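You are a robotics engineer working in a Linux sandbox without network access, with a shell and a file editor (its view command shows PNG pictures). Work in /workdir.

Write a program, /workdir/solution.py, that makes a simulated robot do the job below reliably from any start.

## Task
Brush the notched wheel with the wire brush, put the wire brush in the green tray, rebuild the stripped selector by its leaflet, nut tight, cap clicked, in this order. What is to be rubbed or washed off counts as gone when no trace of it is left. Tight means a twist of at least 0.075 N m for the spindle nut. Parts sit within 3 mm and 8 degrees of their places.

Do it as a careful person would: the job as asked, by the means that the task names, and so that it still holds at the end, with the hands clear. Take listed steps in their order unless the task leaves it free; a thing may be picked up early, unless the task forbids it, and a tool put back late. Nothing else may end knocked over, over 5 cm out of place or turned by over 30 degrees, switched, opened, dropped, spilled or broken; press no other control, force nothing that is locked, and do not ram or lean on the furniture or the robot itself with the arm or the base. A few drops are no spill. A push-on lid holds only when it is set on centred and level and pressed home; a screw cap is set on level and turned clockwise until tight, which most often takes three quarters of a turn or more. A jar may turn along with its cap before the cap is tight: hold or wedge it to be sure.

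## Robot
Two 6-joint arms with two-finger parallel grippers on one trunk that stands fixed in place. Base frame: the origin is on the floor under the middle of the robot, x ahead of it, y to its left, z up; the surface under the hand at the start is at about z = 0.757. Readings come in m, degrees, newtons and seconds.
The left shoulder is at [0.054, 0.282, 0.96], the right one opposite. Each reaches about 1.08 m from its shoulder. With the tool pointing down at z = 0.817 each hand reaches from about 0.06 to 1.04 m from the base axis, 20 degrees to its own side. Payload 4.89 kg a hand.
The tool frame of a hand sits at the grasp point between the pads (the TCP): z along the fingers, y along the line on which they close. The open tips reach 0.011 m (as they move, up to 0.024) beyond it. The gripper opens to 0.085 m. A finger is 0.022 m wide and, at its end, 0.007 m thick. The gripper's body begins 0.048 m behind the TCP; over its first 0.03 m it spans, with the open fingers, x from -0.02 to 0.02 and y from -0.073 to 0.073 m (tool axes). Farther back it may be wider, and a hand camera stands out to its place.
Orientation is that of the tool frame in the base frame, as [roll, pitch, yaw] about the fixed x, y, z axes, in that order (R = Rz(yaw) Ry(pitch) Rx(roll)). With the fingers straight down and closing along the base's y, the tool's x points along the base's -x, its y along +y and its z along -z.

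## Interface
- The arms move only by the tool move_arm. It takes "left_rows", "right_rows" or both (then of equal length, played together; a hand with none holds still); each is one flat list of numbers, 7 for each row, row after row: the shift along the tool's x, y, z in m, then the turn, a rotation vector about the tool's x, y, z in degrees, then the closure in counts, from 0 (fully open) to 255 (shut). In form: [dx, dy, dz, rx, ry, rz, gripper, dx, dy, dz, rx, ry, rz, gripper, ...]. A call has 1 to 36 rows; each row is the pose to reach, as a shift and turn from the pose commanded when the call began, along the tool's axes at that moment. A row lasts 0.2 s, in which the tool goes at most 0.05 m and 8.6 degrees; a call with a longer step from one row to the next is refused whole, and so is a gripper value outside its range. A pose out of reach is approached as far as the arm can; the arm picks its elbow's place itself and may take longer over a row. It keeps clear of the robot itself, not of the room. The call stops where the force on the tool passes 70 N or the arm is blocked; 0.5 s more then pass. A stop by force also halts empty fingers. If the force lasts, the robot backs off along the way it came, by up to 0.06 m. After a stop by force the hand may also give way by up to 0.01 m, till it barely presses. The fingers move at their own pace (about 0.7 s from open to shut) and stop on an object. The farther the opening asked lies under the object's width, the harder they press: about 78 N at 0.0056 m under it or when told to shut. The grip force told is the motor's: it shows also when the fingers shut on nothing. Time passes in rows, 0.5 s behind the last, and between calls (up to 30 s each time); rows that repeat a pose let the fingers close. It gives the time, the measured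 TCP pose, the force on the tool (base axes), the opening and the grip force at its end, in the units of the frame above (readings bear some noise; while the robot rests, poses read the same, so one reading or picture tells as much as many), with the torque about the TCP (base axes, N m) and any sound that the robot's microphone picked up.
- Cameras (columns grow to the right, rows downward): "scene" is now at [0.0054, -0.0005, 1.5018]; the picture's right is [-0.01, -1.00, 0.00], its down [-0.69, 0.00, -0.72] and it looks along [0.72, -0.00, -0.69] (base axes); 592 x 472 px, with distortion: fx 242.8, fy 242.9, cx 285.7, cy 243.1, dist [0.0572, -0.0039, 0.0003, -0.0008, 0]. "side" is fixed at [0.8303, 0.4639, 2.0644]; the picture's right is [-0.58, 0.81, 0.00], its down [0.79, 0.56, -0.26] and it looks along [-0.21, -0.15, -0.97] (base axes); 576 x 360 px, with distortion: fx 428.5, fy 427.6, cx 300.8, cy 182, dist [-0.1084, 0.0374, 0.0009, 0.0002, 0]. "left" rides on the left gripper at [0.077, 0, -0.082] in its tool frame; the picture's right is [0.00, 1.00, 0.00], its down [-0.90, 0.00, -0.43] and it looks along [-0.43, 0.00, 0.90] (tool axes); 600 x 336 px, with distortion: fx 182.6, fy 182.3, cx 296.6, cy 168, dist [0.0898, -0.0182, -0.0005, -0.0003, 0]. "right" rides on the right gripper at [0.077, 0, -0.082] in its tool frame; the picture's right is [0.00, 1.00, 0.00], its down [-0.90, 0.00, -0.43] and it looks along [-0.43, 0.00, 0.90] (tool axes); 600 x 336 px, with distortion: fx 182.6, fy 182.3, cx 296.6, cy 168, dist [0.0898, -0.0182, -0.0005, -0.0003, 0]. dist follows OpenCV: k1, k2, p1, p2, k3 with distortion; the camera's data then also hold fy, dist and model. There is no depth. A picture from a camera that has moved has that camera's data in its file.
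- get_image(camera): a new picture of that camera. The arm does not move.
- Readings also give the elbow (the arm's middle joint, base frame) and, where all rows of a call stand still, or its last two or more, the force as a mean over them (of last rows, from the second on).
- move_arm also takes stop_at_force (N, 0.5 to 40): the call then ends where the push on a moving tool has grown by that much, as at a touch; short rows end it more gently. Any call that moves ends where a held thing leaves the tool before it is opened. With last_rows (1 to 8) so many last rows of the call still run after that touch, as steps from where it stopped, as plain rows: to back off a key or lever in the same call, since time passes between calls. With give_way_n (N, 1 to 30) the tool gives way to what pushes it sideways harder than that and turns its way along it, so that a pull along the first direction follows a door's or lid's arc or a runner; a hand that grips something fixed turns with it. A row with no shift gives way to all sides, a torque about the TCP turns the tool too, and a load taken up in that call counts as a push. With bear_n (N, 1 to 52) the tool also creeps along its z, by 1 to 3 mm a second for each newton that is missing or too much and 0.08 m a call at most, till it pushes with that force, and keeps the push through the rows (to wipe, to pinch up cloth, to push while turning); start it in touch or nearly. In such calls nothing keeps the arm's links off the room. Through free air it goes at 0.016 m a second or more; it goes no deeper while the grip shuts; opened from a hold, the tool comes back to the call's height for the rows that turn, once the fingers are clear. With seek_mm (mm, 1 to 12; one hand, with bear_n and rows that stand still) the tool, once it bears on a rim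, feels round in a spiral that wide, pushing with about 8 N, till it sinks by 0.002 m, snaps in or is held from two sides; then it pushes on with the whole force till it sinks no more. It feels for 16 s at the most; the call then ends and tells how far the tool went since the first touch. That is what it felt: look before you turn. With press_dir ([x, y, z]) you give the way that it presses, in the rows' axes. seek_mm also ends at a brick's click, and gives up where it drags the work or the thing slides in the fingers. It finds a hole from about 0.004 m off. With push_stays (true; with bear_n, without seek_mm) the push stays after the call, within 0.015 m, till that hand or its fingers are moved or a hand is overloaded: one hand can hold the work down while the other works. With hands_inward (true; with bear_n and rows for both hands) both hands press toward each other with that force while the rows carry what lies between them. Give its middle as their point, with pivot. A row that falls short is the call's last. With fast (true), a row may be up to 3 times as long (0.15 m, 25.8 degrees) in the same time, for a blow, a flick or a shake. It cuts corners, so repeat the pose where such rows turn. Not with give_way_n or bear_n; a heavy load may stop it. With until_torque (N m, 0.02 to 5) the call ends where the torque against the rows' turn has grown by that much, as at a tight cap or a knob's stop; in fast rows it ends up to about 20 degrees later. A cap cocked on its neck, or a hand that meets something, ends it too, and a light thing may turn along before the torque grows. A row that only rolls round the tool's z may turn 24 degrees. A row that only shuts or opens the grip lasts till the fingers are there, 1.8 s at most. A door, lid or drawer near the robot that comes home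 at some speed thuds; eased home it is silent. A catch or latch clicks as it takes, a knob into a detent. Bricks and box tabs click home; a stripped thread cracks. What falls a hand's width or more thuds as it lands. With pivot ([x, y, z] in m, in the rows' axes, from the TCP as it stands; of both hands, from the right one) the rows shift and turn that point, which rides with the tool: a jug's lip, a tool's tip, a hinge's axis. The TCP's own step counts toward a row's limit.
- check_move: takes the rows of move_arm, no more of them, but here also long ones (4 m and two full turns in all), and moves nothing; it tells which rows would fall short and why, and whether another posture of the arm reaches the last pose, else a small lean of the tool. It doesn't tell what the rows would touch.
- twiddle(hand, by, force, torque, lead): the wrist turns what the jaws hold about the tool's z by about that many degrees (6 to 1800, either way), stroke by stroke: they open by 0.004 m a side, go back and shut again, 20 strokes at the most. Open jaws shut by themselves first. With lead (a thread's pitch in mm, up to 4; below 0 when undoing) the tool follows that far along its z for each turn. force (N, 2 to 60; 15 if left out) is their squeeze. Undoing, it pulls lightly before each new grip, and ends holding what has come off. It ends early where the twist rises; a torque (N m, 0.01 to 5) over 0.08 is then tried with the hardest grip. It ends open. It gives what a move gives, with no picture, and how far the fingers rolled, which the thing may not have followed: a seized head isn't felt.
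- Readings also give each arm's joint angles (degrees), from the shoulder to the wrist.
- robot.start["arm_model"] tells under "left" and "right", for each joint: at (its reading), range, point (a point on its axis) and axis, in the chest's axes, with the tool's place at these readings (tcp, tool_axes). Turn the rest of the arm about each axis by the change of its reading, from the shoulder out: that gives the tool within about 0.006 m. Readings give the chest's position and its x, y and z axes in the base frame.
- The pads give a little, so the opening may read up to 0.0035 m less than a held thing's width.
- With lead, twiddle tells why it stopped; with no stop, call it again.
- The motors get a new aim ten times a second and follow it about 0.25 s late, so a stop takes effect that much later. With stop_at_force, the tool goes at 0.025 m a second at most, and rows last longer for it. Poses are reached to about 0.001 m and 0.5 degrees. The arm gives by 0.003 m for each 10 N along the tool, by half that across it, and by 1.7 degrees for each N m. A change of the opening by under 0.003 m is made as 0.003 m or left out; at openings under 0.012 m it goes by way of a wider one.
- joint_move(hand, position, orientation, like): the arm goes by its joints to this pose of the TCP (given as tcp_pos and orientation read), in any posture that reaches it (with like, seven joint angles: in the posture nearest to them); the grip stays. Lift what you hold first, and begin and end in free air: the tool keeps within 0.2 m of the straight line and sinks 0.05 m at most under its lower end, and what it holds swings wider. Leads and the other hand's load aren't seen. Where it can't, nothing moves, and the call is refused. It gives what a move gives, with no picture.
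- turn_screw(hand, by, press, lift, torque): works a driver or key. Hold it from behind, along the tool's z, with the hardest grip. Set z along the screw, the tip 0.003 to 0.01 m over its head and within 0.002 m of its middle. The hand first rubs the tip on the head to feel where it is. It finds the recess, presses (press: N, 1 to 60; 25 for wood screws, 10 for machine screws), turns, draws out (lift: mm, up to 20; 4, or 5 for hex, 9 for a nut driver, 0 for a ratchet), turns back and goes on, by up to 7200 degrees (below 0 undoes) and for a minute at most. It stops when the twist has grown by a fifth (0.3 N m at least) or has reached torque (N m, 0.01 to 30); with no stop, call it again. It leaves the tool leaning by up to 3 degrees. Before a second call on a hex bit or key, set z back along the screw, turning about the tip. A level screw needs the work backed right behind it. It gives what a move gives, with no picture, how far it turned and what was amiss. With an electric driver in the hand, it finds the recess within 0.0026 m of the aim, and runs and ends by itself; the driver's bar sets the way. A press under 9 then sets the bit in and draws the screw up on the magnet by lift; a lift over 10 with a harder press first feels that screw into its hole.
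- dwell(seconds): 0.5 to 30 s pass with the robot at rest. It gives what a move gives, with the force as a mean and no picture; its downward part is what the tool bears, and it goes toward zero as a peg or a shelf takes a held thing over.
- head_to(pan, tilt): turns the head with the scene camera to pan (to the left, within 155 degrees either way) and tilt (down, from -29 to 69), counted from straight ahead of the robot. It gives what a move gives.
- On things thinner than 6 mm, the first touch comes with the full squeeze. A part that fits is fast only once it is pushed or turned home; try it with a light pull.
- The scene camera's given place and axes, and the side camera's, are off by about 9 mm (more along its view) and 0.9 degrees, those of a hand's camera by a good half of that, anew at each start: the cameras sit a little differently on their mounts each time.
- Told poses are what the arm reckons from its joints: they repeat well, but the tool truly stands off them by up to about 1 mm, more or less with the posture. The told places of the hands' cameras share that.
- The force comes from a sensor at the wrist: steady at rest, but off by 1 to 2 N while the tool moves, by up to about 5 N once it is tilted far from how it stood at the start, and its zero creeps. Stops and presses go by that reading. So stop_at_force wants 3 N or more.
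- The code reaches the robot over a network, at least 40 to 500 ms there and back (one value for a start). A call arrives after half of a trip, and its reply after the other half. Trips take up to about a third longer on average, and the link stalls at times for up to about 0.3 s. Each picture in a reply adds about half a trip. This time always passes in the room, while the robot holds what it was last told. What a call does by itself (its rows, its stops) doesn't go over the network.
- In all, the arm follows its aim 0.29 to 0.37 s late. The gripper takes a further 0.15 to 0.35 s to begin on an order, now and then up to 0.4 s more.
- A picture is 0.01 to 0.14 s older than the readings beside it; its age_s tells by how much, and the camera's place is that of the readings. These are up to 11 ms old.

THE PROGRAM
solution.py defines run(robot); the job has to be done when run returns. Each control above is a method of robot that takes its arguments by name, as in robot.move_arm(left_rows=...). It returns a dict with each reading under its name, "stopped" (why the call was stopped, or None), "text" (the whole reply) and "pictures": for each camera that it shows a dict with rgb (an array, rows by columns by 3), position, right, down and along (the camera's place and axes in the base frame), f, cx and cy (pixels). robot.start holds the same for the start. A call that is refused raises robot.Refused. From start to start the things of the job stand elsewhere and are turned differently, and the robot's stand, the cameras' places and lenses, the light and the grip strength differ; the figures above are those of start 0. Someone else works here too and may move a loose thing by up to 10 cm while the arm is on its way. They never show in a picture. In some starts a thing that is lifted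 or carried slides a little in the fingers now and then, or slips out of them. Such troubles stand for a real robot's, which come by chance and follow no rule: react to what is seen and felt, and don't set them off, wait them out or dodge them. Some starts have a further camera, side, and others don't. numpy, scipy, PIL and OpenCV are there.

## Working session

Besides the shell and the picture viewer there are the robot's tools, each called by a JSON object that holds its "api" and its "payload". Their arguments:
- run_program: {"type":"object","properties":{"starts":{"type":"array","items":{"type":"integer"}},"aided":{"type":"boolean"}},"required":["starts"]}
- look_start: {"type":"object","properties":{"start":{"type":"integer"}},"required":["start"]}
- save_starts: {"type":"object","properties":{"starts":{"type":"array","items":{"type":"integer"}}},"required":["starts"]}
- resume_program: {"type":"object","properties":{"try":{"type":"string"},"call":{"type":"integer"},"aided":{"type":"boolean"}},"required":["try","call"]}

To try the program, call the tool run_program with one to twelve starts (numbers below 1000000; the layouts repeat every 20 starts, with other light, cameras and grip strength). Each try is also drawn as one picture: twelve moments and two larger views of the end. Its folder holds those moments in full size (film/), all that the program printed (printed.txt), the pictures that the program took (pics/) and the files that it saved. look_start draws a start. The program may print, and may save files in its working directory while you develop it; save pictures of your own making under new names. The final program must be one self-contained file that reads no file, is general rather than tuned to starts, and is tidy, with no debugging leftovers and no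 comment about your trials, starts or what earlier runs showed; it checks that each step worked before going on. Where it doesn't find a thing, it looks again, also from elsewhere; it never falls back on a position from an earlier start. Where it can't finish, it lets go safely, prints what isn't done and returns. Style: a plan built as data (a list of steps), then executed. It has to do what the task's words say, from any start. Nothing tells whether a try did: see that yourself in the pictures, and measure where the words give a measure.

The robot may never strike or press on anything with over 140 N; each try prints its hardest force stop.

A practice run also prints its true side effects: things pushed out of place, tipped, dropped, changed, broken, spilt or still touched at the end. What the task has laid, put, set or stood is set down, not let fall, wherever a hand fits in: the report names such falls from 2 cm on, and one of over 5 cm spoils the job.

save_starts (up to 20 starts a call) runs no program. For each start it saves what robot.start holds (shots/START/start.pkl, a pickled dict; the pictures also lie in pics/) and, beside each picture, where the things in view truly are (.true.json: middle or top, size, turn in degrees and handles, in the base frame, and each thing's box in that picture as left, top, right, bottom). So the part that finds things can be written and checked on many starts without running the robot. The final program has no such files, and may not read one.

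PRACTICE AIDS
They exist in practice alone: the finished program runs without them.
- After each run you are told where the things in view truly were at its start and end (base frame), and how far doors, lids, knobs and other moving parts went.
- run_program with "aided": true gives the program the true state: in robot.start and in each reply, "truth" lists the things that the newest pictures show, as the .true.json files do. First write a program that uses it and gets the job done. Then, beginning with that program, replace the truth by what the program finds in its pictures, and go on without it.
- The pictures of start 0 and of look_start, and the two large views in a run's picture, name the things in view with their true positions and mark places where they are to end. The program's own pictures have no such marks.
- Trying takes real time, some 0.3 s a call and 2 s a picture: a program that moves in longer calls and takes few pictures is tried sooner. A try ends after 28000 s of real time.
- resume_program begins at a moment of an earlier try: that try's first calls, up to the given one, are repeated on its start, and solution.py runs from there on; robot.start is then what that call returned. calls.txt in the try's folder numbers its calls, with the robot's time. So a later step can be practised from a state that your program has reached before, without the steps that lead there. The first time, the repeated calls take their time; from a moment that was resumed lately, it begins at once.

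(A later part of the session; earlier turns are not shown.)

```bash
cd /workdir && cat src/40_hand.py src/50_shop.py
```

```text
# ---------------------------------------------------------------- hands

UPPER_ARM, FOREARM, WRIST_OFFSET, WRIST_LINK, TOOL_LENGTH = 425, 392, 133, 100, 242


class Trouble(Exception):
    """A step did not work out."""


def pointing(place, yaw=0.0, lean=0.0):
    """A tool pose with the fingers down; lean swings them away from the hand's camera."""
    return shift(*place) @ turn(Z, yaw) @ turn(Y, -lean) @ DOWN


def camera_at(place, yaw=0.0, lean=0.0):
    """The tool pose that brings the hand's camera to this place."""
    return pointing(place, yaw, lean) @ shift(*-MOUNT[:3, 3])


def share_in_sight(pose, points):
    """The share of the points that a hand camera shows, beside the fingers, from this tool pose."""
    x, y, z = apply(inv(pose @ MOUNT), points).T
    return np.mean((np.abs(x) < 1.3 * z) & (np.abs(y + 0.3 * z) < 0.55 * z))


def swing_and_twist(pose):
    """Split a tool orientation into a lean (rotation vector) and a yaw of the upright tool."""
    axis = np.cross(-Z, pose[:3, 2])
    swing = unit(axis) * angle(-Z, pose[:3, 2])
    return swing, heading((turn(-swing) @ pose @ DOWN)[:3, 0])


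def box_points(xs, ys, zs, step):
    points = corners(*[np.linspace(a, b, int((b - a) / step) + 2) for a, b in (xs, ys, zs)])
    return points[((points == points[0]) | (points == points[-1])).any(1)]


def tube_points(start, end, radius):
    across = np.linalg.svd([end - start])[2][1:]
    return (np.linspace(start, end, 6)[:, None] + disc(radius, sides=10) @ across).reshape(-1, 3)


@cache
def finger_points(gap):
    half, tip = gap / 2, tip_reach(gap)
    finger = np.r_[box_points((-11, 11), (half, half + 7.3), (tip - 24, tip), 3.0),
                   box_points((-7, 7), (half + 10, half + 13.5), (tip - 40, tip - 6), 4.0)]
    return np.r_[finger, finger * [1, -1, 1]]


@cache
def palm_points(gap):
    half, tip = gap / 2, tip_reach(gap)
    return np.r_[box_points((-20, 20), (-half - 35, half + 35), (-78, tip - 40), 12.0),
                 box_points((40, 100), (-24, 24), (-115, -70), 12.0)]


class Hand:
    """One arm. load is the thing that it holds, as a body in the tool's frame."""

    def __init__(self, robot, name):
        self.robot, self.name = robot, name
        self.fix = np.eye(4)
        self.opening, self.load = FULL_GAP, None
        self.read(robot.start)
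        self.aim = self.pose
        self.base = (np.array(robot.start["arm_model"][name]["point"][0]) + robot.start["chest position"]) * 1000
        self.side = np.sign(self.base[1])

    def read(self, reply):
        self.reply = reply
        self.pose = shift(*np.array(reply[self.name + "_tcp_pos"]) * 1000)
        self.pose[:3, :3] = Rotation.from_euler("xyz", reply[self.name + "_orientation"], degrees=True).as_matrix()
        self.gap = reply[self.name + "_finger_gap"] * 1000
        self.squeeze = reply[self.name + "_finger_force"]
        self.force = np.array(reply[self.name + "_wrist_force"], float)
        self.torque = np.array(reply[self.name + "_torque"], float)
        return reply

    def bearing(self, wrist):
        """The heading of the arm's plane when its wrist is at this place."""
        out = (wrist - self.base)[:2]
        return heading(out) + self.side * np.degrees(np.arcsin(min(1, WRIST_OFFSET / length(out))))

    def yaw(self, pose):
        """The tool's yaw, counted through the middle of the wrist's range."""
        middle = self.bearing(apply(pose, -TOOL_LENGTH * Z))
        return middle + wrap(swing_and_twist(pose)[1] - middle)

    def joints(self, pose):
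        """The places of the joints from the wrist to the elbow, or None if the pose is out of reach."""
        wrist = apply(pose, -TOOL_LENGTH * Z)
        ahead, normal = turn(Z, self.bearing(wrist))[:3, :2].T
        link = unit(np.cross(pose[:3, 2], normal))
        knuckle = wrist - WRIST_LINK * link
        end = knuckle + self.side * WRIST_OFFSET * normal
        span = length(end - self.base)
        near_trunk = length(knuckle[:2]) < 260 or (end - self.base) @ ahead < 150
        if span > UPPER_ARM + FOREARM - 7 or near_trunk or angle(link, -pose[:3, 0]) > 168 or abs(pose[:3, 2] @ normal) > 0.9:
            return None
        along = (span ** 2 + UPPER_ARM ** 2 - FOREARM ** 2) / (2 * span)
        line = (end - self.base) / span
        return wrist, knuckle, end, self.base + along * line + np.sqrt(UPPER_ARM ** 2 - along ** 2) * np.cross(line, normal)

    def reaches(self, *poses):
        return all(self.joints(pose) is not None for pose in poses)

    def within_reach(self, pose):
        """The pose, shifted toward the middle of the arm's range as far as needed."""
        way = (self.base + [480, 0, 0] - pose[:3, 3]) * [1, 1, 0]
        shifted = (shift(*way * share) @ pose for share in np.linspace(0, 1, 50))
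        return next((other for other in shifted if self.reaches(other)), pose)

    def clearance(self, pose, gap, relief, margin):
        """The least height of hand and arm over the relief; the fingers keep margin to the sides, the rest more."""
        joints = self.joints(pose)
        if joints is None:
            return -np.inf
        wrist, knuckle, end, elbow = joints
        arm = np.r_[tube_points(apply(pose, -78 * Z), wrist, 45), tube_points(wrist, knuckle, 55),
                    tube_points(1.4 * knuckle - 0.4 * end, 1.4 * end - 0.4 * knuckle, 50), tube_points(end, (end + elbow) / 2, 50)]
        return -max(relief.lift(apply(pose, finger_points(round(gap))), margin),
                    relief.lift(apply(pose, palm_points(round(gap))), margin + 4) + 2, relief.lift(arm, 20) + 15)

    def is_clear(self, pose, relief, gap):
        """Whether hand, arm and load have room to spare at this pose."""
        if self.load and relief.lift(apply(pose, self.load.feelers), 12) > -8:
            return False
        return self.clearance(pose, gap, relief, 12) > 8

    def strain(self, pose):
        """A cost for the tool's lean, the wrist's turn and the arm's stretch."""
        wrist = apply(pose, -TOOL_LENGTH * Z)
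        return angle(pose[:3, 2], -Z) / 4 + abs(self.yaw(pose) - self.bearing(wrist)) / 15 + length(wrist - self.base) / 40

    @property
    def held(self):
        return self.load.at(self.pose @ self.load.pose)

    def holding(self, pose):
        """The tool pose that brings the load to this pose."""
        return pose @ inv(self.load.pose)

    def path(self, start, goal, step, spin):
        (swing_a, _), (swing_b, _) = swing_and_twist(start), swing_and_twist(goal)
        yaw_a, yaw_b = self.yaw(start), self.yaw(goal)
        turning = np.hypot(length(swing_b - swing_a), yaw_b - yaw_a)
        count = int(max(length(goal[:3, 3] - start[:3, 3]) / step, turning / spin)) + 1
        return [shift(*start[:3, 3] * (1 - t) + goal[:3, 3] * t) @ turn(swing_a * (1 - t) + swing_b * t)
                @ turn(Z, yaw_a * (1 - t) + yaw_b * t) @ DOWN for t in np.arange(1, count + 1) / count]

    def play(self, poses, **options):
        """Send tool poses as rows; the reply's "stopped" tells whether they were cut short."""
        for first in range(0, len(poses), 36):
            batch = poses[first:first + 36]
            counts = float(np.clip(255 * (1 - self.opening / FULL_GAP), 0, 255))
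            steps = [inv(self.aim) @ pose for pose in batch]
            rows = [float(v) for s in steps for v in (*s[:3, 3] / 1000, *rotvec(s), counts)]
            reply = self.read(self.robot.move_arm(**{self.name + "_rows": rows}, **options))
            miss = inv(batch[-1]) @ self.pose
            steady = not reply["stopped"] and length(miss[:3, 3]) < 1.5 and length(steps[-1][:3, 3]) < 80
            self.aim = batch[-1] @ nudge(0.35 * np.r_[miss[:3, 3], rotvec(miss)]) if steady else self.pose
            if reply["stopped"]:
                break
        return reply

    def move(self, *goals, step=40.0, spin=7.0, opening=None, **options):
        if opening is not None:
            self.opening = opening
        poses = []
        for start, goal in zip((self.aim, *goals), goals):
            poses += self.path(start, goal, step, spin)
        while poses:
            turned = [length(rotvec(inv(self.aim) @ pose)) > 160 for pose in poses[:36]]
            count = turned.index(True) if any(turned) else 36
            reply = self.play(poses[:count], **options)
            poses = [] if reply["stopped"] else poses[count:]
        return reply

    def go(self, *goals, **options):
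        """Move through free air, and make sure that the hand got there with its load."""
        stopped = self.move(*goals, **options)["stopped"]
        self.check_load()
        if stopped or length((self.pose - goals[-1])[:3, 3]) > 6:
            raise Trouble(f"the {self.name} hand was held up")

    def touch(self, goal, force=4, step=1.0):
        """Creep toward the goal; tells whether something was touched on the way."""
        stopped = self.move(goal, step=step, spin=1.0, stop_at_force=force)["stopped"]
        self.check_load()
        return bool(stopped)

    def bear(self, force, rows=3, **options):
        """Press on the spot."""
        reply = self.play([self.aim] * rows, bear_n=force, **options)
        self.check_load()
        return reply

    @property
    def lost_load(self):
        return bool(self.load) and (self.gap < 3 or "left the tool" in (self.reply["stopped"] or ""))

    def check_load(self):
        if self.lost_load:
            raise Trouble(f"the {self.load.model.name} slipped from the fingers")

    def grip(self, opening):
        self.opening = opening
        return self.play([self.aim])

    def twiddle(self, **options):
        reply = self.read(self.robot.twiddle(hand=self.name, **options))
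        self.aim, self.opening = self.pose, self.gap
        return reply

    def look(self):
        picture = self.robot.get_image(camera=self.name)["pictures"][self.name]
        return View(picture, self)


# ---------------------------------------------------------------- moving about the bench

BENCH_GUESS = 757.0
# Heights over the bench that are kept free, for things that may have come to lie or stand there unnoticed.
OVER_LYING, OVER_STANDING, OVER_SELECTOR = 30.0, 75.0, 100.0
PARTS_AREA = (-390, 400), (-250, 130)
NEAR_AREA = (-170, 170), (-170, 170)
WIDE_AREA = (-400, 600), (-300, 320)
# Camera places (in the frame of the board), with the tool's yaw and lean.
HIGH_VIEWS = ([((-250, y, 440), 0, 0) for y in (-230, -140, -50, 40)]
              + [((x, y, 430), 0, 0) for x, y in zip(range(-140, 600, 100), itertools.cycle((-60, -190)))])
LOW_VIEWS = ([((x, -195, 175), 0, 0) for x in range(-275, 400, 110)]
             + [((x, y, 260), 0, 0) for x, y in ((520, -150), (480, 0))]
             + [((x, 110, 260), 0, 20) for x in range(420, 100, -90)]
             + [((x, -40, 215), 0, 0) for x in range(330, -300, -120)])
NEAR_VIEWS = [((x, y, 200), 0, 0) for x, y in ((-100, -140), (0, -140), (100, -140), (100, 0), (0, 0), (-100, 0))]
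GRAIN_VIEWS = [((0, 0, 150), 0, -22), ((0, -90, 160), 0, 35), ((-60, 0, 145), -85, 15), ((0, -20, 250), 0, 0),
               ((60, 0, 145), 85, 15), ((0, 20, 150), 60, -22)]
# Camera offsets from a thing, as shares of the camera's height over it, with the tool's lean.
CLOSE_VIEWS = [((-0.45, 0.75), 20), ((-1.0, 0), 25), ((-0.45, -0.75), 20), ((-0.1, 0), 0)]


class Workshop:
    """The two hands and what is known of the bench.

    loose: the bodies that lie about; fitted: those on the housing.
    """

    def __init__(self, robot):
        self.robot = robot
        self.left, self.right = self.hands = Hand(robot, "left"), Hand(robot, "right")
        self.bench, self.scale = BENCH_GUESS, 0.96
        self.board = self.housing = self.tray = None
        self.clutter = np.zeros((0, 3))
        self.loose, self.fitted = [], []

    @property
    def selector(self):
        return [self.housing, *self.fitted]

    def mounted(self, part):
        return next(body for body in self.fitted if body.model is part)

    def move_selector(self, pose):
        change = pose @ inv(self.housing.pose)
        self.housing, *self.fitted = (Body(body.model, change @ body.pose, self.scale) for body in self.selector)

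    @property
    def front(self):
        """A frame on the bench in front of the board, midway between the arms, with x to the back."""
        line = self.board.world([(x, -235, 0) for x in range(-300, 301, 10)])
        x, y, _ = line[np.abs(line[:, 1]).argmin()]
        return shift(x, y, self.bench) @ turn(Z, heading(self.board.pose[:3, 1]))

    def bodies(self, without=None):
        fixed = [self.board, *self.selector] if self.housing else []
        return [body for body in (*fixed, self.tray, *self.loose) if body is not None and body is not without]

    def relief(self, without=None, floor=0.0):
        return Relief(self.bench + floor, self.bodies(without), self.clutter)

    def ground(self):
        return Relief(self.bench, [body for body in (self.board, *self.selector, self.tray) if body])

    def overlaps(self, body, without=None):
        """Whether a body takes up the room of one that is known to lie there."""
        points = body.world(0.8 * body.model.feelers + 0.2 * body.model.mass_centre)
        return any(length(body.middle - other.middle) < 6 or other.model.contains(other.local(points)).mean() > 0.2
                   for other in self.loose if other is not without)

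    def nearer_hand(self, point):
        """The hand to look at this point with: an empty one, and the nearer of two."""
        return min(self.hands, key=lambda hand: (bool(hand.load), length(hand.base - point)))

    def other(self, hand):
        return self.right if hand is self.left else self.left

    def park(self, hand):
        rest = pointing((470, 520 * hand.side, self.bench + 390))
        if length((hand.aim - rest)[:3, 3]) > 20 and not hand.load:
            self.travel(hand, rest, alone=False)

    def travel(self, hand, goal, opening=None, floor=OVER_LYING, alone=True):
        """Bring a hand to a pose in free air, over whatever is in the way; the other hand makes room."""
        if alone:
            self.park(self.other(hand))
        relief = self.relief(floor=floor if length((goal - hand.aim)[:2, 3]) < 160 else max(floor, OVER_STANDING))
        gaps = {hand.gap, hand.gap if opening is None else opening}

        def is_clear(pose):
            return all(hand.is_clear(hand.within_reach(pose), relief, gap) for gap in gaps)

        start, end = hand.aim, goal
        level = min(start[2, 3], end[2, 3])
        while level < self.bench + 420 and not all(map(is_clear, [start] + hand.path(start, end, 20, 7))):
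            level += 25
            start, end = (hand.within_reach(raised(pose, max(0, level - pose[2, 3]))) for pose in (hand.aim, goal))
        if start[2, 3] > hand.aim[2, 3]:
            hand.go(start)
        hand.go(end, goal, opening=opening)

    def look_from(self, hand, pose, floor):
        self.travel(hand, pose, None if hand.load else FULL_GAP, floor)
        view = hand.look()
        if hand.load:
            view.free = uncovered(view, hand.held.hulls)
        return view

    def viewpoint(self, hand, place, yaw, lean, relief):
        """The tool pose with the camera as near to this place as reach and room allow."""
        for rise in range(0, 300, 10):
            pose = hand.within_reach(camera_at(place + rise * Z, yaw, lean))
            if hand.is_clear(raised(pose, -1), relief, hand.gap if hand.load else FULL_GAP):
                break
        return pose

    def sweep(self, frame, stations, hand=None, floor=OVER_STANDING):
        """Pictures from stations in a frame whose y points to the back, each by the nearer hand."""
        relief = self.relief(floor=floor + 2)
        stations = [(apply(frame, place), yaw + heading(frame[:3, 1]), lean) for place, yaw, lean in stations]
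        return [self.look_from(h, self.viewpoint(h, *station, relief), floor)
                for h in sorted(self.hands, key=lambda h: abs(h.aim[1, 3]))
                for station in stations if h is (hand or self.nearer_hand(station[0]))]

    def inspect(self, points, hand=None, floor=OVER_LYING, facing=None):
        """Close pictures of these points from several sides."""
        middle = points.mean(0)
        hand = hand or self.nearer_hand(middle)
        relief, ground = self.relief(floor=floor + 2), self.relief()
        height = 75 + min(length(points - middle).max(), 120)
        facing = hand.bearing(middle) if facing is None else facing

        def station(yaw, offset, lean):
            place = apply(shift(*middle) @ turn(Z, yaw), np.r_[offset, 1] * height)
            pose = self.viewpoint(hand, place, yaw, lean, relief)
            if share_in_sight(pose, points) == 1:
                return pose
            return max(pose, self.viewpoint(hand, place, yaw, lean + 20, relief), key=lambda p: share_in_sight(p, points))

        def cost(yaw, poses):
            eyes = [apply(pose, MOUNT[:3, 3]) for pose in poses]
            hidden = sum(ground.lift(np.linspace(eye, middle, 60)[:45]) > 0 for eye in eyes)
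            missed = sum(1 - share_in_sight(pose, points) for pose in poses)
            spread = sum(angle(a - middle, b - middle) for a, b in itertools.combinations(eyes, 2))
            return length(eyes - middle).sum() + 150 * hidden + 500 * missed - spread + 0.4 * abs(yaw - facing)

        rounds = [(yaw, [station(yaw, *view) for view in CLOSE_VIEWS]) for yaw in hand.bearing(middle) + np.arange(-135, 136, 45)]
        return [self.look_from(hand, pose, floor) for pose in min(rounds, key=lambda entry: cost(*entry))[1]]
```

```bash
cd /workdir && cat src/60_handle.py src/80_fit.py
```

```text
# ---------------------------------------------------------------- taking and setting down

STAND_OFF = 25.0
STEEPEST = 62.0


class Hold(namedtuple("Hold", "cost hand body tool grip opening")):
    def tool_at(self, pose):
        """The tool's pose once the body is at this pose."""
        return pose @ inv(self.body.pose) @ self.tool


def cost_of(choice):
    return choice[0]


def points_down(tool):
    return tool[2, 2] < -np.cos(np.radians(STEEPEST))


def ways_to_hold(body, grips, hands, relief, seat=None, twins=None):
    """The holds that have room at the body (and reach its seat, if one is given), the best first."""
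    def finger_room(twin, grip):
        width = grip.width * body.scale
        tools = [(cost, tool) for cost, tool in grip.eased(twin) if relief.lift(apply(tool, finger_points(round(width))), 0) < -0.2]
        for (room, margin, extra), (cost, tool) in itertools.product(((4, 3, 0), (3, 1, 8), (1.5, 1, 20)), tools):
            if relief.lift(apply(tool, finger_points(round(width + 2 * room))), margin) < -0.2:
                yield cost + extra, tool, min(width + 2 * room, FULL_GAP), margin

    holds = []
    for twin, grip in itertools.product([body.at(body.pose @ scaled(t, body.scale)) for t in twins or body.model.twins], grips):
        if not points_down(twin.pose @ grip.attitude):
            continue
        for (cost, tool, opening, margin), hand in itertools.product(sorted(finger_room(twin, grip), key=cost_of)[:1], hands):
            later = [] if seat is None else [raised(grip.tool(twin.at(seat)), height) for height in (0, 70)]
            if hand.reaches(raised(tool, STAND_OFF), *later) and all(
                    hand.clearance(tool @ shift(0, 0, -back), opening, relief, margin) > 0.2 for back in (0, 8, STAND_OFF)):
                holds.append(Hold(cost + sum(map(hand.strain, [tool] + later[:1])), hand, twin, tool, grip, opening))
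    return sorted(holds, key=cost_of)


def grips_from_above(body):
    """Rough grips across a body, however it lies."""
    for yaw, point in itertools.product(range(0, 360, 15), body.world([body.model.mass_centre, body.model.head])):
        frame = shift(*point[:2], body.foot) @ turn(Z, yaw)
        x, y, z = apply(inv(frame), body.world(body.model.skin[::10])).T
        for ahead, share in itertools.product((0, -7.5, 7.5), (0.15, 0.6)):
            between = np.abs(x + ahead) < 12
            low, high = y[between].min(), y[between].max()
            middle = apply(frame, (0, (low + high) / 2, share * z[between].max()))
            if high - low < FULL_GAP - 7:
                cost = (high - low) + abs(ahead) / 2 + 30 * share
                grip = Grip(body.local(middle), 0, (high - low) / body.scale, 0, 0, ahead, cost, rough=True)
                grip.attitude[:3, :3] = (inv(body.pose) @ frame @ DOWN)[:3, :3]
                yield grip


def lies_free(shop, body, relief):
    return relief.height(body.feelers, 30).max() < shop.bench + 1


def free_places(shop, body, rests, relief):
    """The body on a free spot of the bench in front of the board, in each of these rests and turned all round."""
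    for rest, spin in itertools.product(rests, spins(30)):
        turned = body.at(shop.front @ spin @ rest)
        for aside, back in itertools.product((0, 70, -70, 140, -140, 210, -210), (0, -35)):
            placed = body.at(shift(*apply(shop.front, (back, aside, 0)) - [*turned.middle[:2], turned.foot]) @ turned.pose)
            if lies_free(shop, placed, relief) and apply(inv(shop.front), placed.feelers)[:, 0].min() > -80:
                yield placed
                break


def plan_move(holds, places, relief):
    """The best of these holds and places (given with their costs) for moving a body, or None."""
    pairs = [(hold, cost, placed.pose, hold.tool_at(placed.pose)) for hold in holds for cost, placed in places]
    pairs = [(hold.cost + cost + hold.hand.strain(tool), hold, pose, tool) for hold, cost, pose, tool in pairs if points_down(tool)]
    best = np.inf, None
    for cost, hold, pose, tool in sorted(pairs, key=cost_of):
        if cost >= best[0]:
            break
        drop = max(0.0, 0.5 - hold.hand.clearance(tool, hold.opening, relief, 1))
        if drop < 10:
            best = min(best, (cost + 4 * drop, (hold, pose)), key=cost_of)
    return best[1]


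def plan_pass(shop, body, relief):
    """A hold, the other hand's grip and a pose in the air for handing a body over, or None."""
    plans, front = [], shop.front
    for giving, taking in body.model.passes:
        for hold in ways_to_hold(body, [giving], shop.hands, relief):
            giver, taker = hold.hand, shop.other(hold.hand)
            a, b = giving.attitude[:3, 2], taking.attitude[:3, 2]
            attitude = np.eye(4)
            attitude[:3, :3] = Rotation.align_vectors([-Z, Y * giver.side], [unit(a + b), unit(b - a)])[0].as_matrix()
            for back, yaw in itertools.product((0, 50, 100), (0, 25, -25)):
                pose = front @ shift(back, 0, 130) @ turn(Z, yaw) @ attitude
                tools = hold.tool_at(pose), taking.tool(body.at(pose))
                if giver.is_clear(tools[0], relief, hold.opening) and taker.is_clear(tools[1], relief, 40):
                    plans.append((hold.cost + giver.strain(tools[0]) + taker.strain(tools[1]) + abs(yaw), hold, taking, pose))
    return min(plans, key=cost_of)[1:] if plans else None


def pick(shop, body, hold):
    hand, tool, name = hold.hand, hold.tool, body.model.name
    ready = tool @ shift(0, 0, -STAND_OFF)
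    shop.travel(hand, ready, hold.opening)
    view = hand.look()
    seen = refine(body, [view], np.diag([3, 3, 0, 0, 0, 0, 0]), (2.5, 2, 1.5))
    if length(seen.middle - body.middle) > 2.3 + body.model.radius / 30 or rate(seen, [view]) < 0.4 * body.score:
        raise Trouble(f"the {name} has been moved")
    hand.touch(tool, force=6, step=4)
    if length((hand.pose - tool)[:3, 3]) > 2:
        hand.go(ready, step=8)
        raise Trouble(f"the fingers met something at the {name}")
    hand.grip(0)
    if hand.gap < 3 or abs(hand.gap - hold.grip.width * body.scale) > 2 and not hold.grip.rough:
        hand.grip(hold.opening)
        hand.go(ready, step=8)
        raise Trouble(f"the fingers missed the {name}")
    held = inv(tool) @ hold.body.pose
    held[:3, 3] += (inv(hand.pose) @ tool)[:3, 3] * [1, 0, 1]
    hand.load = hold.body.at(held)
    shop.loose.remove(body)
    hand.go(raised(hand.aim, STAND_OFF), step=5)


def let_go(hand):
    """Open the fingers a little and draw them back; gives the body where it was left."""
    body, hand.load = hand.held, None
    hand.grip(hand.gap + 7)
    hand.go(hand.aim @ shift(0, 0, -STAND_OFF), step=6)
    return body


def set_down(shop, hand, pose):
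    """Lower the load to this pose until it bears, and leave it there."""
    tool = hand.holding(pose)
    shop.travel(hand, raised(tool, 16))
    hand.touch(raised(tool, -4), step=1.5)
    body = let_go(hand)
    shop.loose.append(Body(body.model, pose, body.scale))


def pass_over(shop, giver, grip, pose):
    """Hand the load over at this pose; gives the hand that has it then."""
    taker = shop.other(giver)
    shop.travel(giver, giver.holding(pose))
    check_hold(giver)
    body = giver.held
    tool, width = grip.tool(body), grip.width * body.scale
    shop.travel(taker, taker.within_reach(tool @ shift(0, 0, -150)), width + 14)
    taker.go(tool @ shift(0, 0, -STAND_OFF))
    if not taker.touch(tool, force=6, step=4):
        taker.grip(0)
    if abs(taker.gap - width) > 3:
        taker.grip(width + 14)
        taker.go(tool @ shift(0, 0, -100), step=10)
        shop.park(taker)
        raise Trouble(f"the {body.model.name} could not be handed over")
    taker.load = body.at(inv(tool) @ body.pose)
    let_go(giver)
    giver.go(giver.within_reach(giver.aim @ shift(0, 0, -100)))
    shop.park(giver)
    return taker


def rearrange(shop, body, grips, hands, seat):
    """Move a body one stage nearer to being taken with one of the grips: upright, on its side or into the open."""
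    part, relief = body.model, shop.relief(without=body)
    free_hands = [hand for hand in shop.hands if not hand.load]
    holds = ways_to_hold(body, part.carries, free_hands, relief)
    places = list(free_places(shop, body, part.rests, relief))
    move = plan_move(holds, [(hold.cost + 5 * placed.middle[2], placed) for placed in places
                             for hold in ways_to_hold(placed, grips, hands, relief, seat)[:1]], relief)
    if not move and angle(body.pose[:3, 2], Z) > 115:
        move = plan_move(holds, [(0, placed) for placed in places], relief)
    if not move and len(free_hands) == 2:
        handover = plan_pass(shop, body, relief)
        if handover:
            hold, grip, pose = handover
            pick(shop, body, hold)
            return empty_hand(shop, pass_over(shop, hold.hand, grip, pose))
        holds = ways_to_hold(body, list(grips_from_above(body)), free_hands, relief, twins=UPRIGHT)
        as_it_lies = shift(*-body.pose[:3, 3]) @ body.pose
        move = plan_move(holds, [(0, placed) for placed in free_places(shop, body, [as_it_lies], relief)], relief)
    if not move:
        raise Trouble(f"no hand can get at the {part.name}")
    hold, pose = move
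    pick(shop, body, hold)
    return set_down(shop, hold.hand, pose)


def make_ready(shop, part, grips, hands, seat=None):
    """Find a part, and move or turn it over until one of these hands can take it with one of these grips."""
    for _ in range(5):
        body = locate(shop, part)
        holds = ways_to_hold(body, grips, hands, shop.relief(without=body), seat)
        if holds:
            return body, holds[0]
        rearrange(shop, body, grips, hands, seat)
    raise Trouble(f"the {part.name} does not come to lie right")


def fetch(shop, part, grips, hands, seat=None):
    """Take a part; gives the hand that holds it."""
    body, hold = make_ready(shop, part, grips, hands, seat)
    pick(shop, body, hold)
    return hold.hand


def empty_hand(shop, hand):
    """After trouble: note where a lost load fell, or set a held one down on the bench."""
    if hand.lost_load:
        body = let_go(hand)
        fallen = body.line @ body.model.rests[0] @ shift(*-body.model.middle)
        shop.loose.append(shop.ground().rested(Body(body.model, fallen, body.scale)))
    elif hand.load:
        relief, body = shop.relief(), hand.held
        for rest in (*body.model.rests, DOWN @ hand.load.pose):
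            poses = [placed.pose for placed in free_places(shop, body, [rest], relief) if points_down(hand.holding(placed.pose))
                     and hand.clearance(hand.holding(placed.pose), hand.gap + 7, relief, 1) > -10]
            if poses:
                return set_down(shop, hand, min(poses, key=lambda pose: hand.strain(hand.holding(pose))))
        raise Trouble(f"there is no room for the {body.model.name}")


# ---------------------------------------------------------------- fitting

SELECTOR_TOP = corners((-40, 40), (-30, 30), [62])
THREAD_LEAD, TIGHT, BACKLASH = 1.25, 0.1, 4.5


def check_hold(hand):
    """See whether the load has slid between the pads, and allow for it."""
    view, held = hand.look(), hand.held
    seen = refine(held, [view], in_plane(hand.pose))
    slide = (seen.middle - held.middle) @ hand.pose[:3, 0]
    if abs(slide) > 1.5:
        hand.load = held.at(shift(slide) @ hand.load.pose)


def sight_selector(shop, hand, facing=None, focus=SELECTOR_TOP, floor=OVER_SELECTOR):
    """Measure the housing's place anew, and how far the wheel and the shift arm are turned on it."""
    for _ in range(3):
        views = shop.inspect(shop.housing.world(focus), hand, floor, facing)
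        housing = refine(shop.housing, views, np.diag([5, 5, 0, 0, 0, 3, 0]), (6, 4, 3, 2, 2, 1.5), shop.fitted)
        if rate(housing, views, shop.fitted) > 0.2:
            break
        views = shop.sweep(shop.housing.frame(0, 0, 60), NEAR_VIEWS[::2], hand, OVER_SELECTOR)
        area = level_grid(shop.housing.pose, (-115, 115), (-115, 115), 0, 6).reshape(-1, 3)
        for body in search([HOUSING], shop.scale, area, views, Relief(shop.bench, [shop.board]))[:1]:
            shop.move_selector(shift(*body.pose[:3, 3]) @ turn(Z, heading(body.pose[:3, 0])))
    else:
        raise Trouble("the housing is not to be found")
    shop.move_selector(housing.pose)
    for body in shop.fitted:
        if body.model in (ARM, WHEEL):
            others = [other for other in shop.selector if other is not body]
            pivoting = np.r_[np.radians(np.cross(Z, body.middle - body.pose[:3, 3])), Z, 0][None] * 5
            guesses = [body.at(body.pose @ turn(Z, a - twist(shop, body))) for a in (-12, -6, 0, 6, 12)]
            guesses = [refine(guess, views, pivoting, (3, 2, 1.5), others) for guess in guesses]
            best = max(guesses, key=lambda guess: rate(guess, views, others))
            if rate(best, views, others) * sum(len(best.edges(view, others)[0]) for view in views) > 40:
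                body.pose = best.pose
    return views


def twist(shop, body):
    """How far a body is turned against the housing."""
    return heading((inv(shop.housing.pose) @ body.pose)[:3, 0])


def sits(shop, body, views):
    """Whether the views show a fitted body in its place."""
    others = [other for other in shop.selector if other is not body]
    seen = refine(body, views, np.diag([2, 2, 3, 4, 4, 4, 0]), (3, 2, 2, 1.5), others)
    seen.score = rate(seen, views, others, others) * colour_share(seen, views)
    return seen.likeness > 0.55 and length(seen.middle - body.middle) < 2.8


def check_seat(shop, hand):
    """See that the part fitted last sits in its place; else count it among the loose ones again."""
    body = shop.fitted[-1]
    for side in (0, 120, -120):
        views = sight_selector(shop, hand, hand.bearing(body.middle) + side, shop.housing.local(body.feelers), OVER_LYING)
        if sits(shop, shop.fitted[-1], views):
            return
    shop.loose.append(shop.fitted.pop())
    raise Trouble(f"the {body.model.name} does not sit in its place")


def push_home(hand, seat, way, stroke):
    """Push the load along a direction to its seat, from stroke before it; feel round if it catches on a rim."""
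    def tool(back):
        return hand.holding(shift(*-way * back) @ seat)

    def is_home():
        return (seat - hand.held.pose)[:3, 3] @ way < 4

    for width in (3, 5, 0):
        hand.go(tool(stroke), step=6)
        if not width:
            raise Trouble(f"the {hand.load.model.name} does not go home")
        check_hold(hand)
        hand.go(tool(stroke))
        hand.touch(tool(-4))
        for _ in range(2):
            if not is_home():
                hand.bear(8, seek_mm=width, press_dir=(way @ hand.aim[:3, :3]).tolist())
        if is_home():
            return


def put_on(shop, hand, seat, stroke):
    shop.travel(hand, hand.holding(raised(seat, stroke)))
    push_home(hand, seat, -Z, stroke)


def slide_in_arm(shop, hand, seat, stroke):
    """Feel for the floor of the housing's window, and slide the arm along it to the stop."""
    mouth = seat @ shift(0, -stroke)
    shop.travel(hand, hand.holding(mouth @ shift(0, -3, 6)))
    hand.go(hand.holding(raised(mouth, 4)))
    if not hand.touch(hand.holding(raised(mouth, -6)), force=3):
        raise Trouble("the shift arm found no floor")
    floor = (inv(seat) @ hand.held.pose)[2, 3]
    push_home(hand, raised(seat, floor + 1.5), seat[:3, 1], stroke)
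    hand.touch(raised(hand.aim, -4), force=3)


def set_on(shop, hand, seat, stroke):
    """Lower the load toward its seat until it touches."""
    shop.travel(hand, hand.holding(raised(seat, stroke)))
    check_hold(hand)
    hand.go(hand.holding(raised(seat, stroke)))
    if not hand.touch(hand.holding(raised(seat, -2))):
        hand.go(hand.holding(raised(seat, stroke)), step=4)
        raise Trouble(f"the {hand.load.model.name} missed its place")


def screw_on_nut(shop, hand, seat, stroke):
    """Run the nut down, then tighten it while bearing on it, so that the housing does not turn along."""
    set_on(shop, hand, seat, stroke)
    for _ in range(4):
        if hand.twiddle(by=720, force=15, torque=0.05, lead=THREAD_LEAD)["stopped"]:
            break
    for _ in range(3 if (hand.held.pose - seat)[2, 3] < 2.5 else 0):
        hand.grip(0)
        hand.check_load()
        slack = hand.torque[2]
        hand.play([hand.aim @ turn(Z, a) for a in np.linspace(0, 40, 36)], bear_n=12, until_torque=TIGHT + 0.04)
        if hand.torque[2] - slack >= TIGHT:
            return hand.go(hand.aim @ turn(Z, -6), spin=2)
    for _ in range(5):
        if hand.twiddle(by=-720, force=15, lead=-THREAD_LEAD)["stopped"]:
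            break
    hand.grip(0)
    raise Trouble("the nut does not run down its thread")


def put_on_lever(shop, hand, seat, stroke):
    """Lower the lever with its roller clear of the wheel, and swing it into the notch."""
    put_on(shop, hand, seat @ turn(Z, -9), stroke)
    hand.go(hand.holding(hand.held.pose @ turn(Z, 9)), spin=2)


def click_on_cap(shop, hand, seat, stroke):
    set_on(shop, hand, seat, stroke)
    for force, options in ((12, {}), (25, {"seek_mm": 3}), (45, {})):
        if hand.reply.get("heard") or hand.bear(force, 6, **options).get("heard"):
            hand.bear(force, 4)
            return
    hand.go(hand.holding(raised(seat, stroke)), step=4)
    raise Trouble("the cap did not click")


def put_on_shoe(shop, hand, seat, stroke):
    """Put the shoe on the pin, and bring the shift arm to the middle with it."""
    arm = shop.mounted(ARM)
    on_pin = arm.frame(*PIN, 9)
    put_on(shop, hand, on_pin, stroke)
    hand.touch(shift(*(seat - on_pin)[:2, 3]) @ hand.aim)
    arm.pose = arm.pose @ turn(Z, -twist(shop, arm))


def plug_in(shop, hand, seat, stroke):
    shop.travel(hand, hand.holding(seat @ shift(stroke + 2)))
    push_home(hand, seat, -seat[:3, 0], stroke)


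def fit(shop, part, seat, grips, method, stroke):
    """Fetch a part and bring it to its seat (in the housing's frame) by the method, which starts stroke before it."""
    seat = scaled(seat, shop.scale)
    hand = fetch(shop, part, grips, shop.hands, shop.housing.pose @ seat)
    sight_selector(shop, hand, hand.yaw(hand.holding(shop.housing.pose @ seat)))
    method(shop, hand, shop.housing.pose @ seat, stroke * shop.scale)
    shop.fitted.append(let_go(hand).at(shop.housing.pose @ seat))
    check_seat(shop, hand)


def centre_wheel(shop):
    """Turn the wheel by its hub until it and the spindle, which has some play in it, stand straight."""
    for _ in range(3):
        wheel = shop.mounted(WHEEL)
        if abs(twist(shop, wheel)) < 2.5:
            return
        holds = ways_to_hold(wheel, WHEEL.carries, shop.hands, shop.relief(without=wheel))
        if not holds:
            break
        hand, tool = holds[0].hand, holds[0].tool
        shop.travel(hand, raised(tool, STAND_OFF), holds[0].opening)
        if not hand.touch(tool, force=6, step=4):
            hand.grip(holds[0].grip.width * shop.scale - 1.5)
            for beyond in (BACKLASH, 0):
                hand.go(tool @ turn(Z, twist(shop, wheel) + np.sign(twist(shop, wheel)) * beyond), spin=2)
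            hand.grip(holds[0].opening)
        hand.go(raised(tool, STAND_OFF), step=6)
        sight_selector(shop, hand)
    raise Trouble("the wheel does not stand straight")
```

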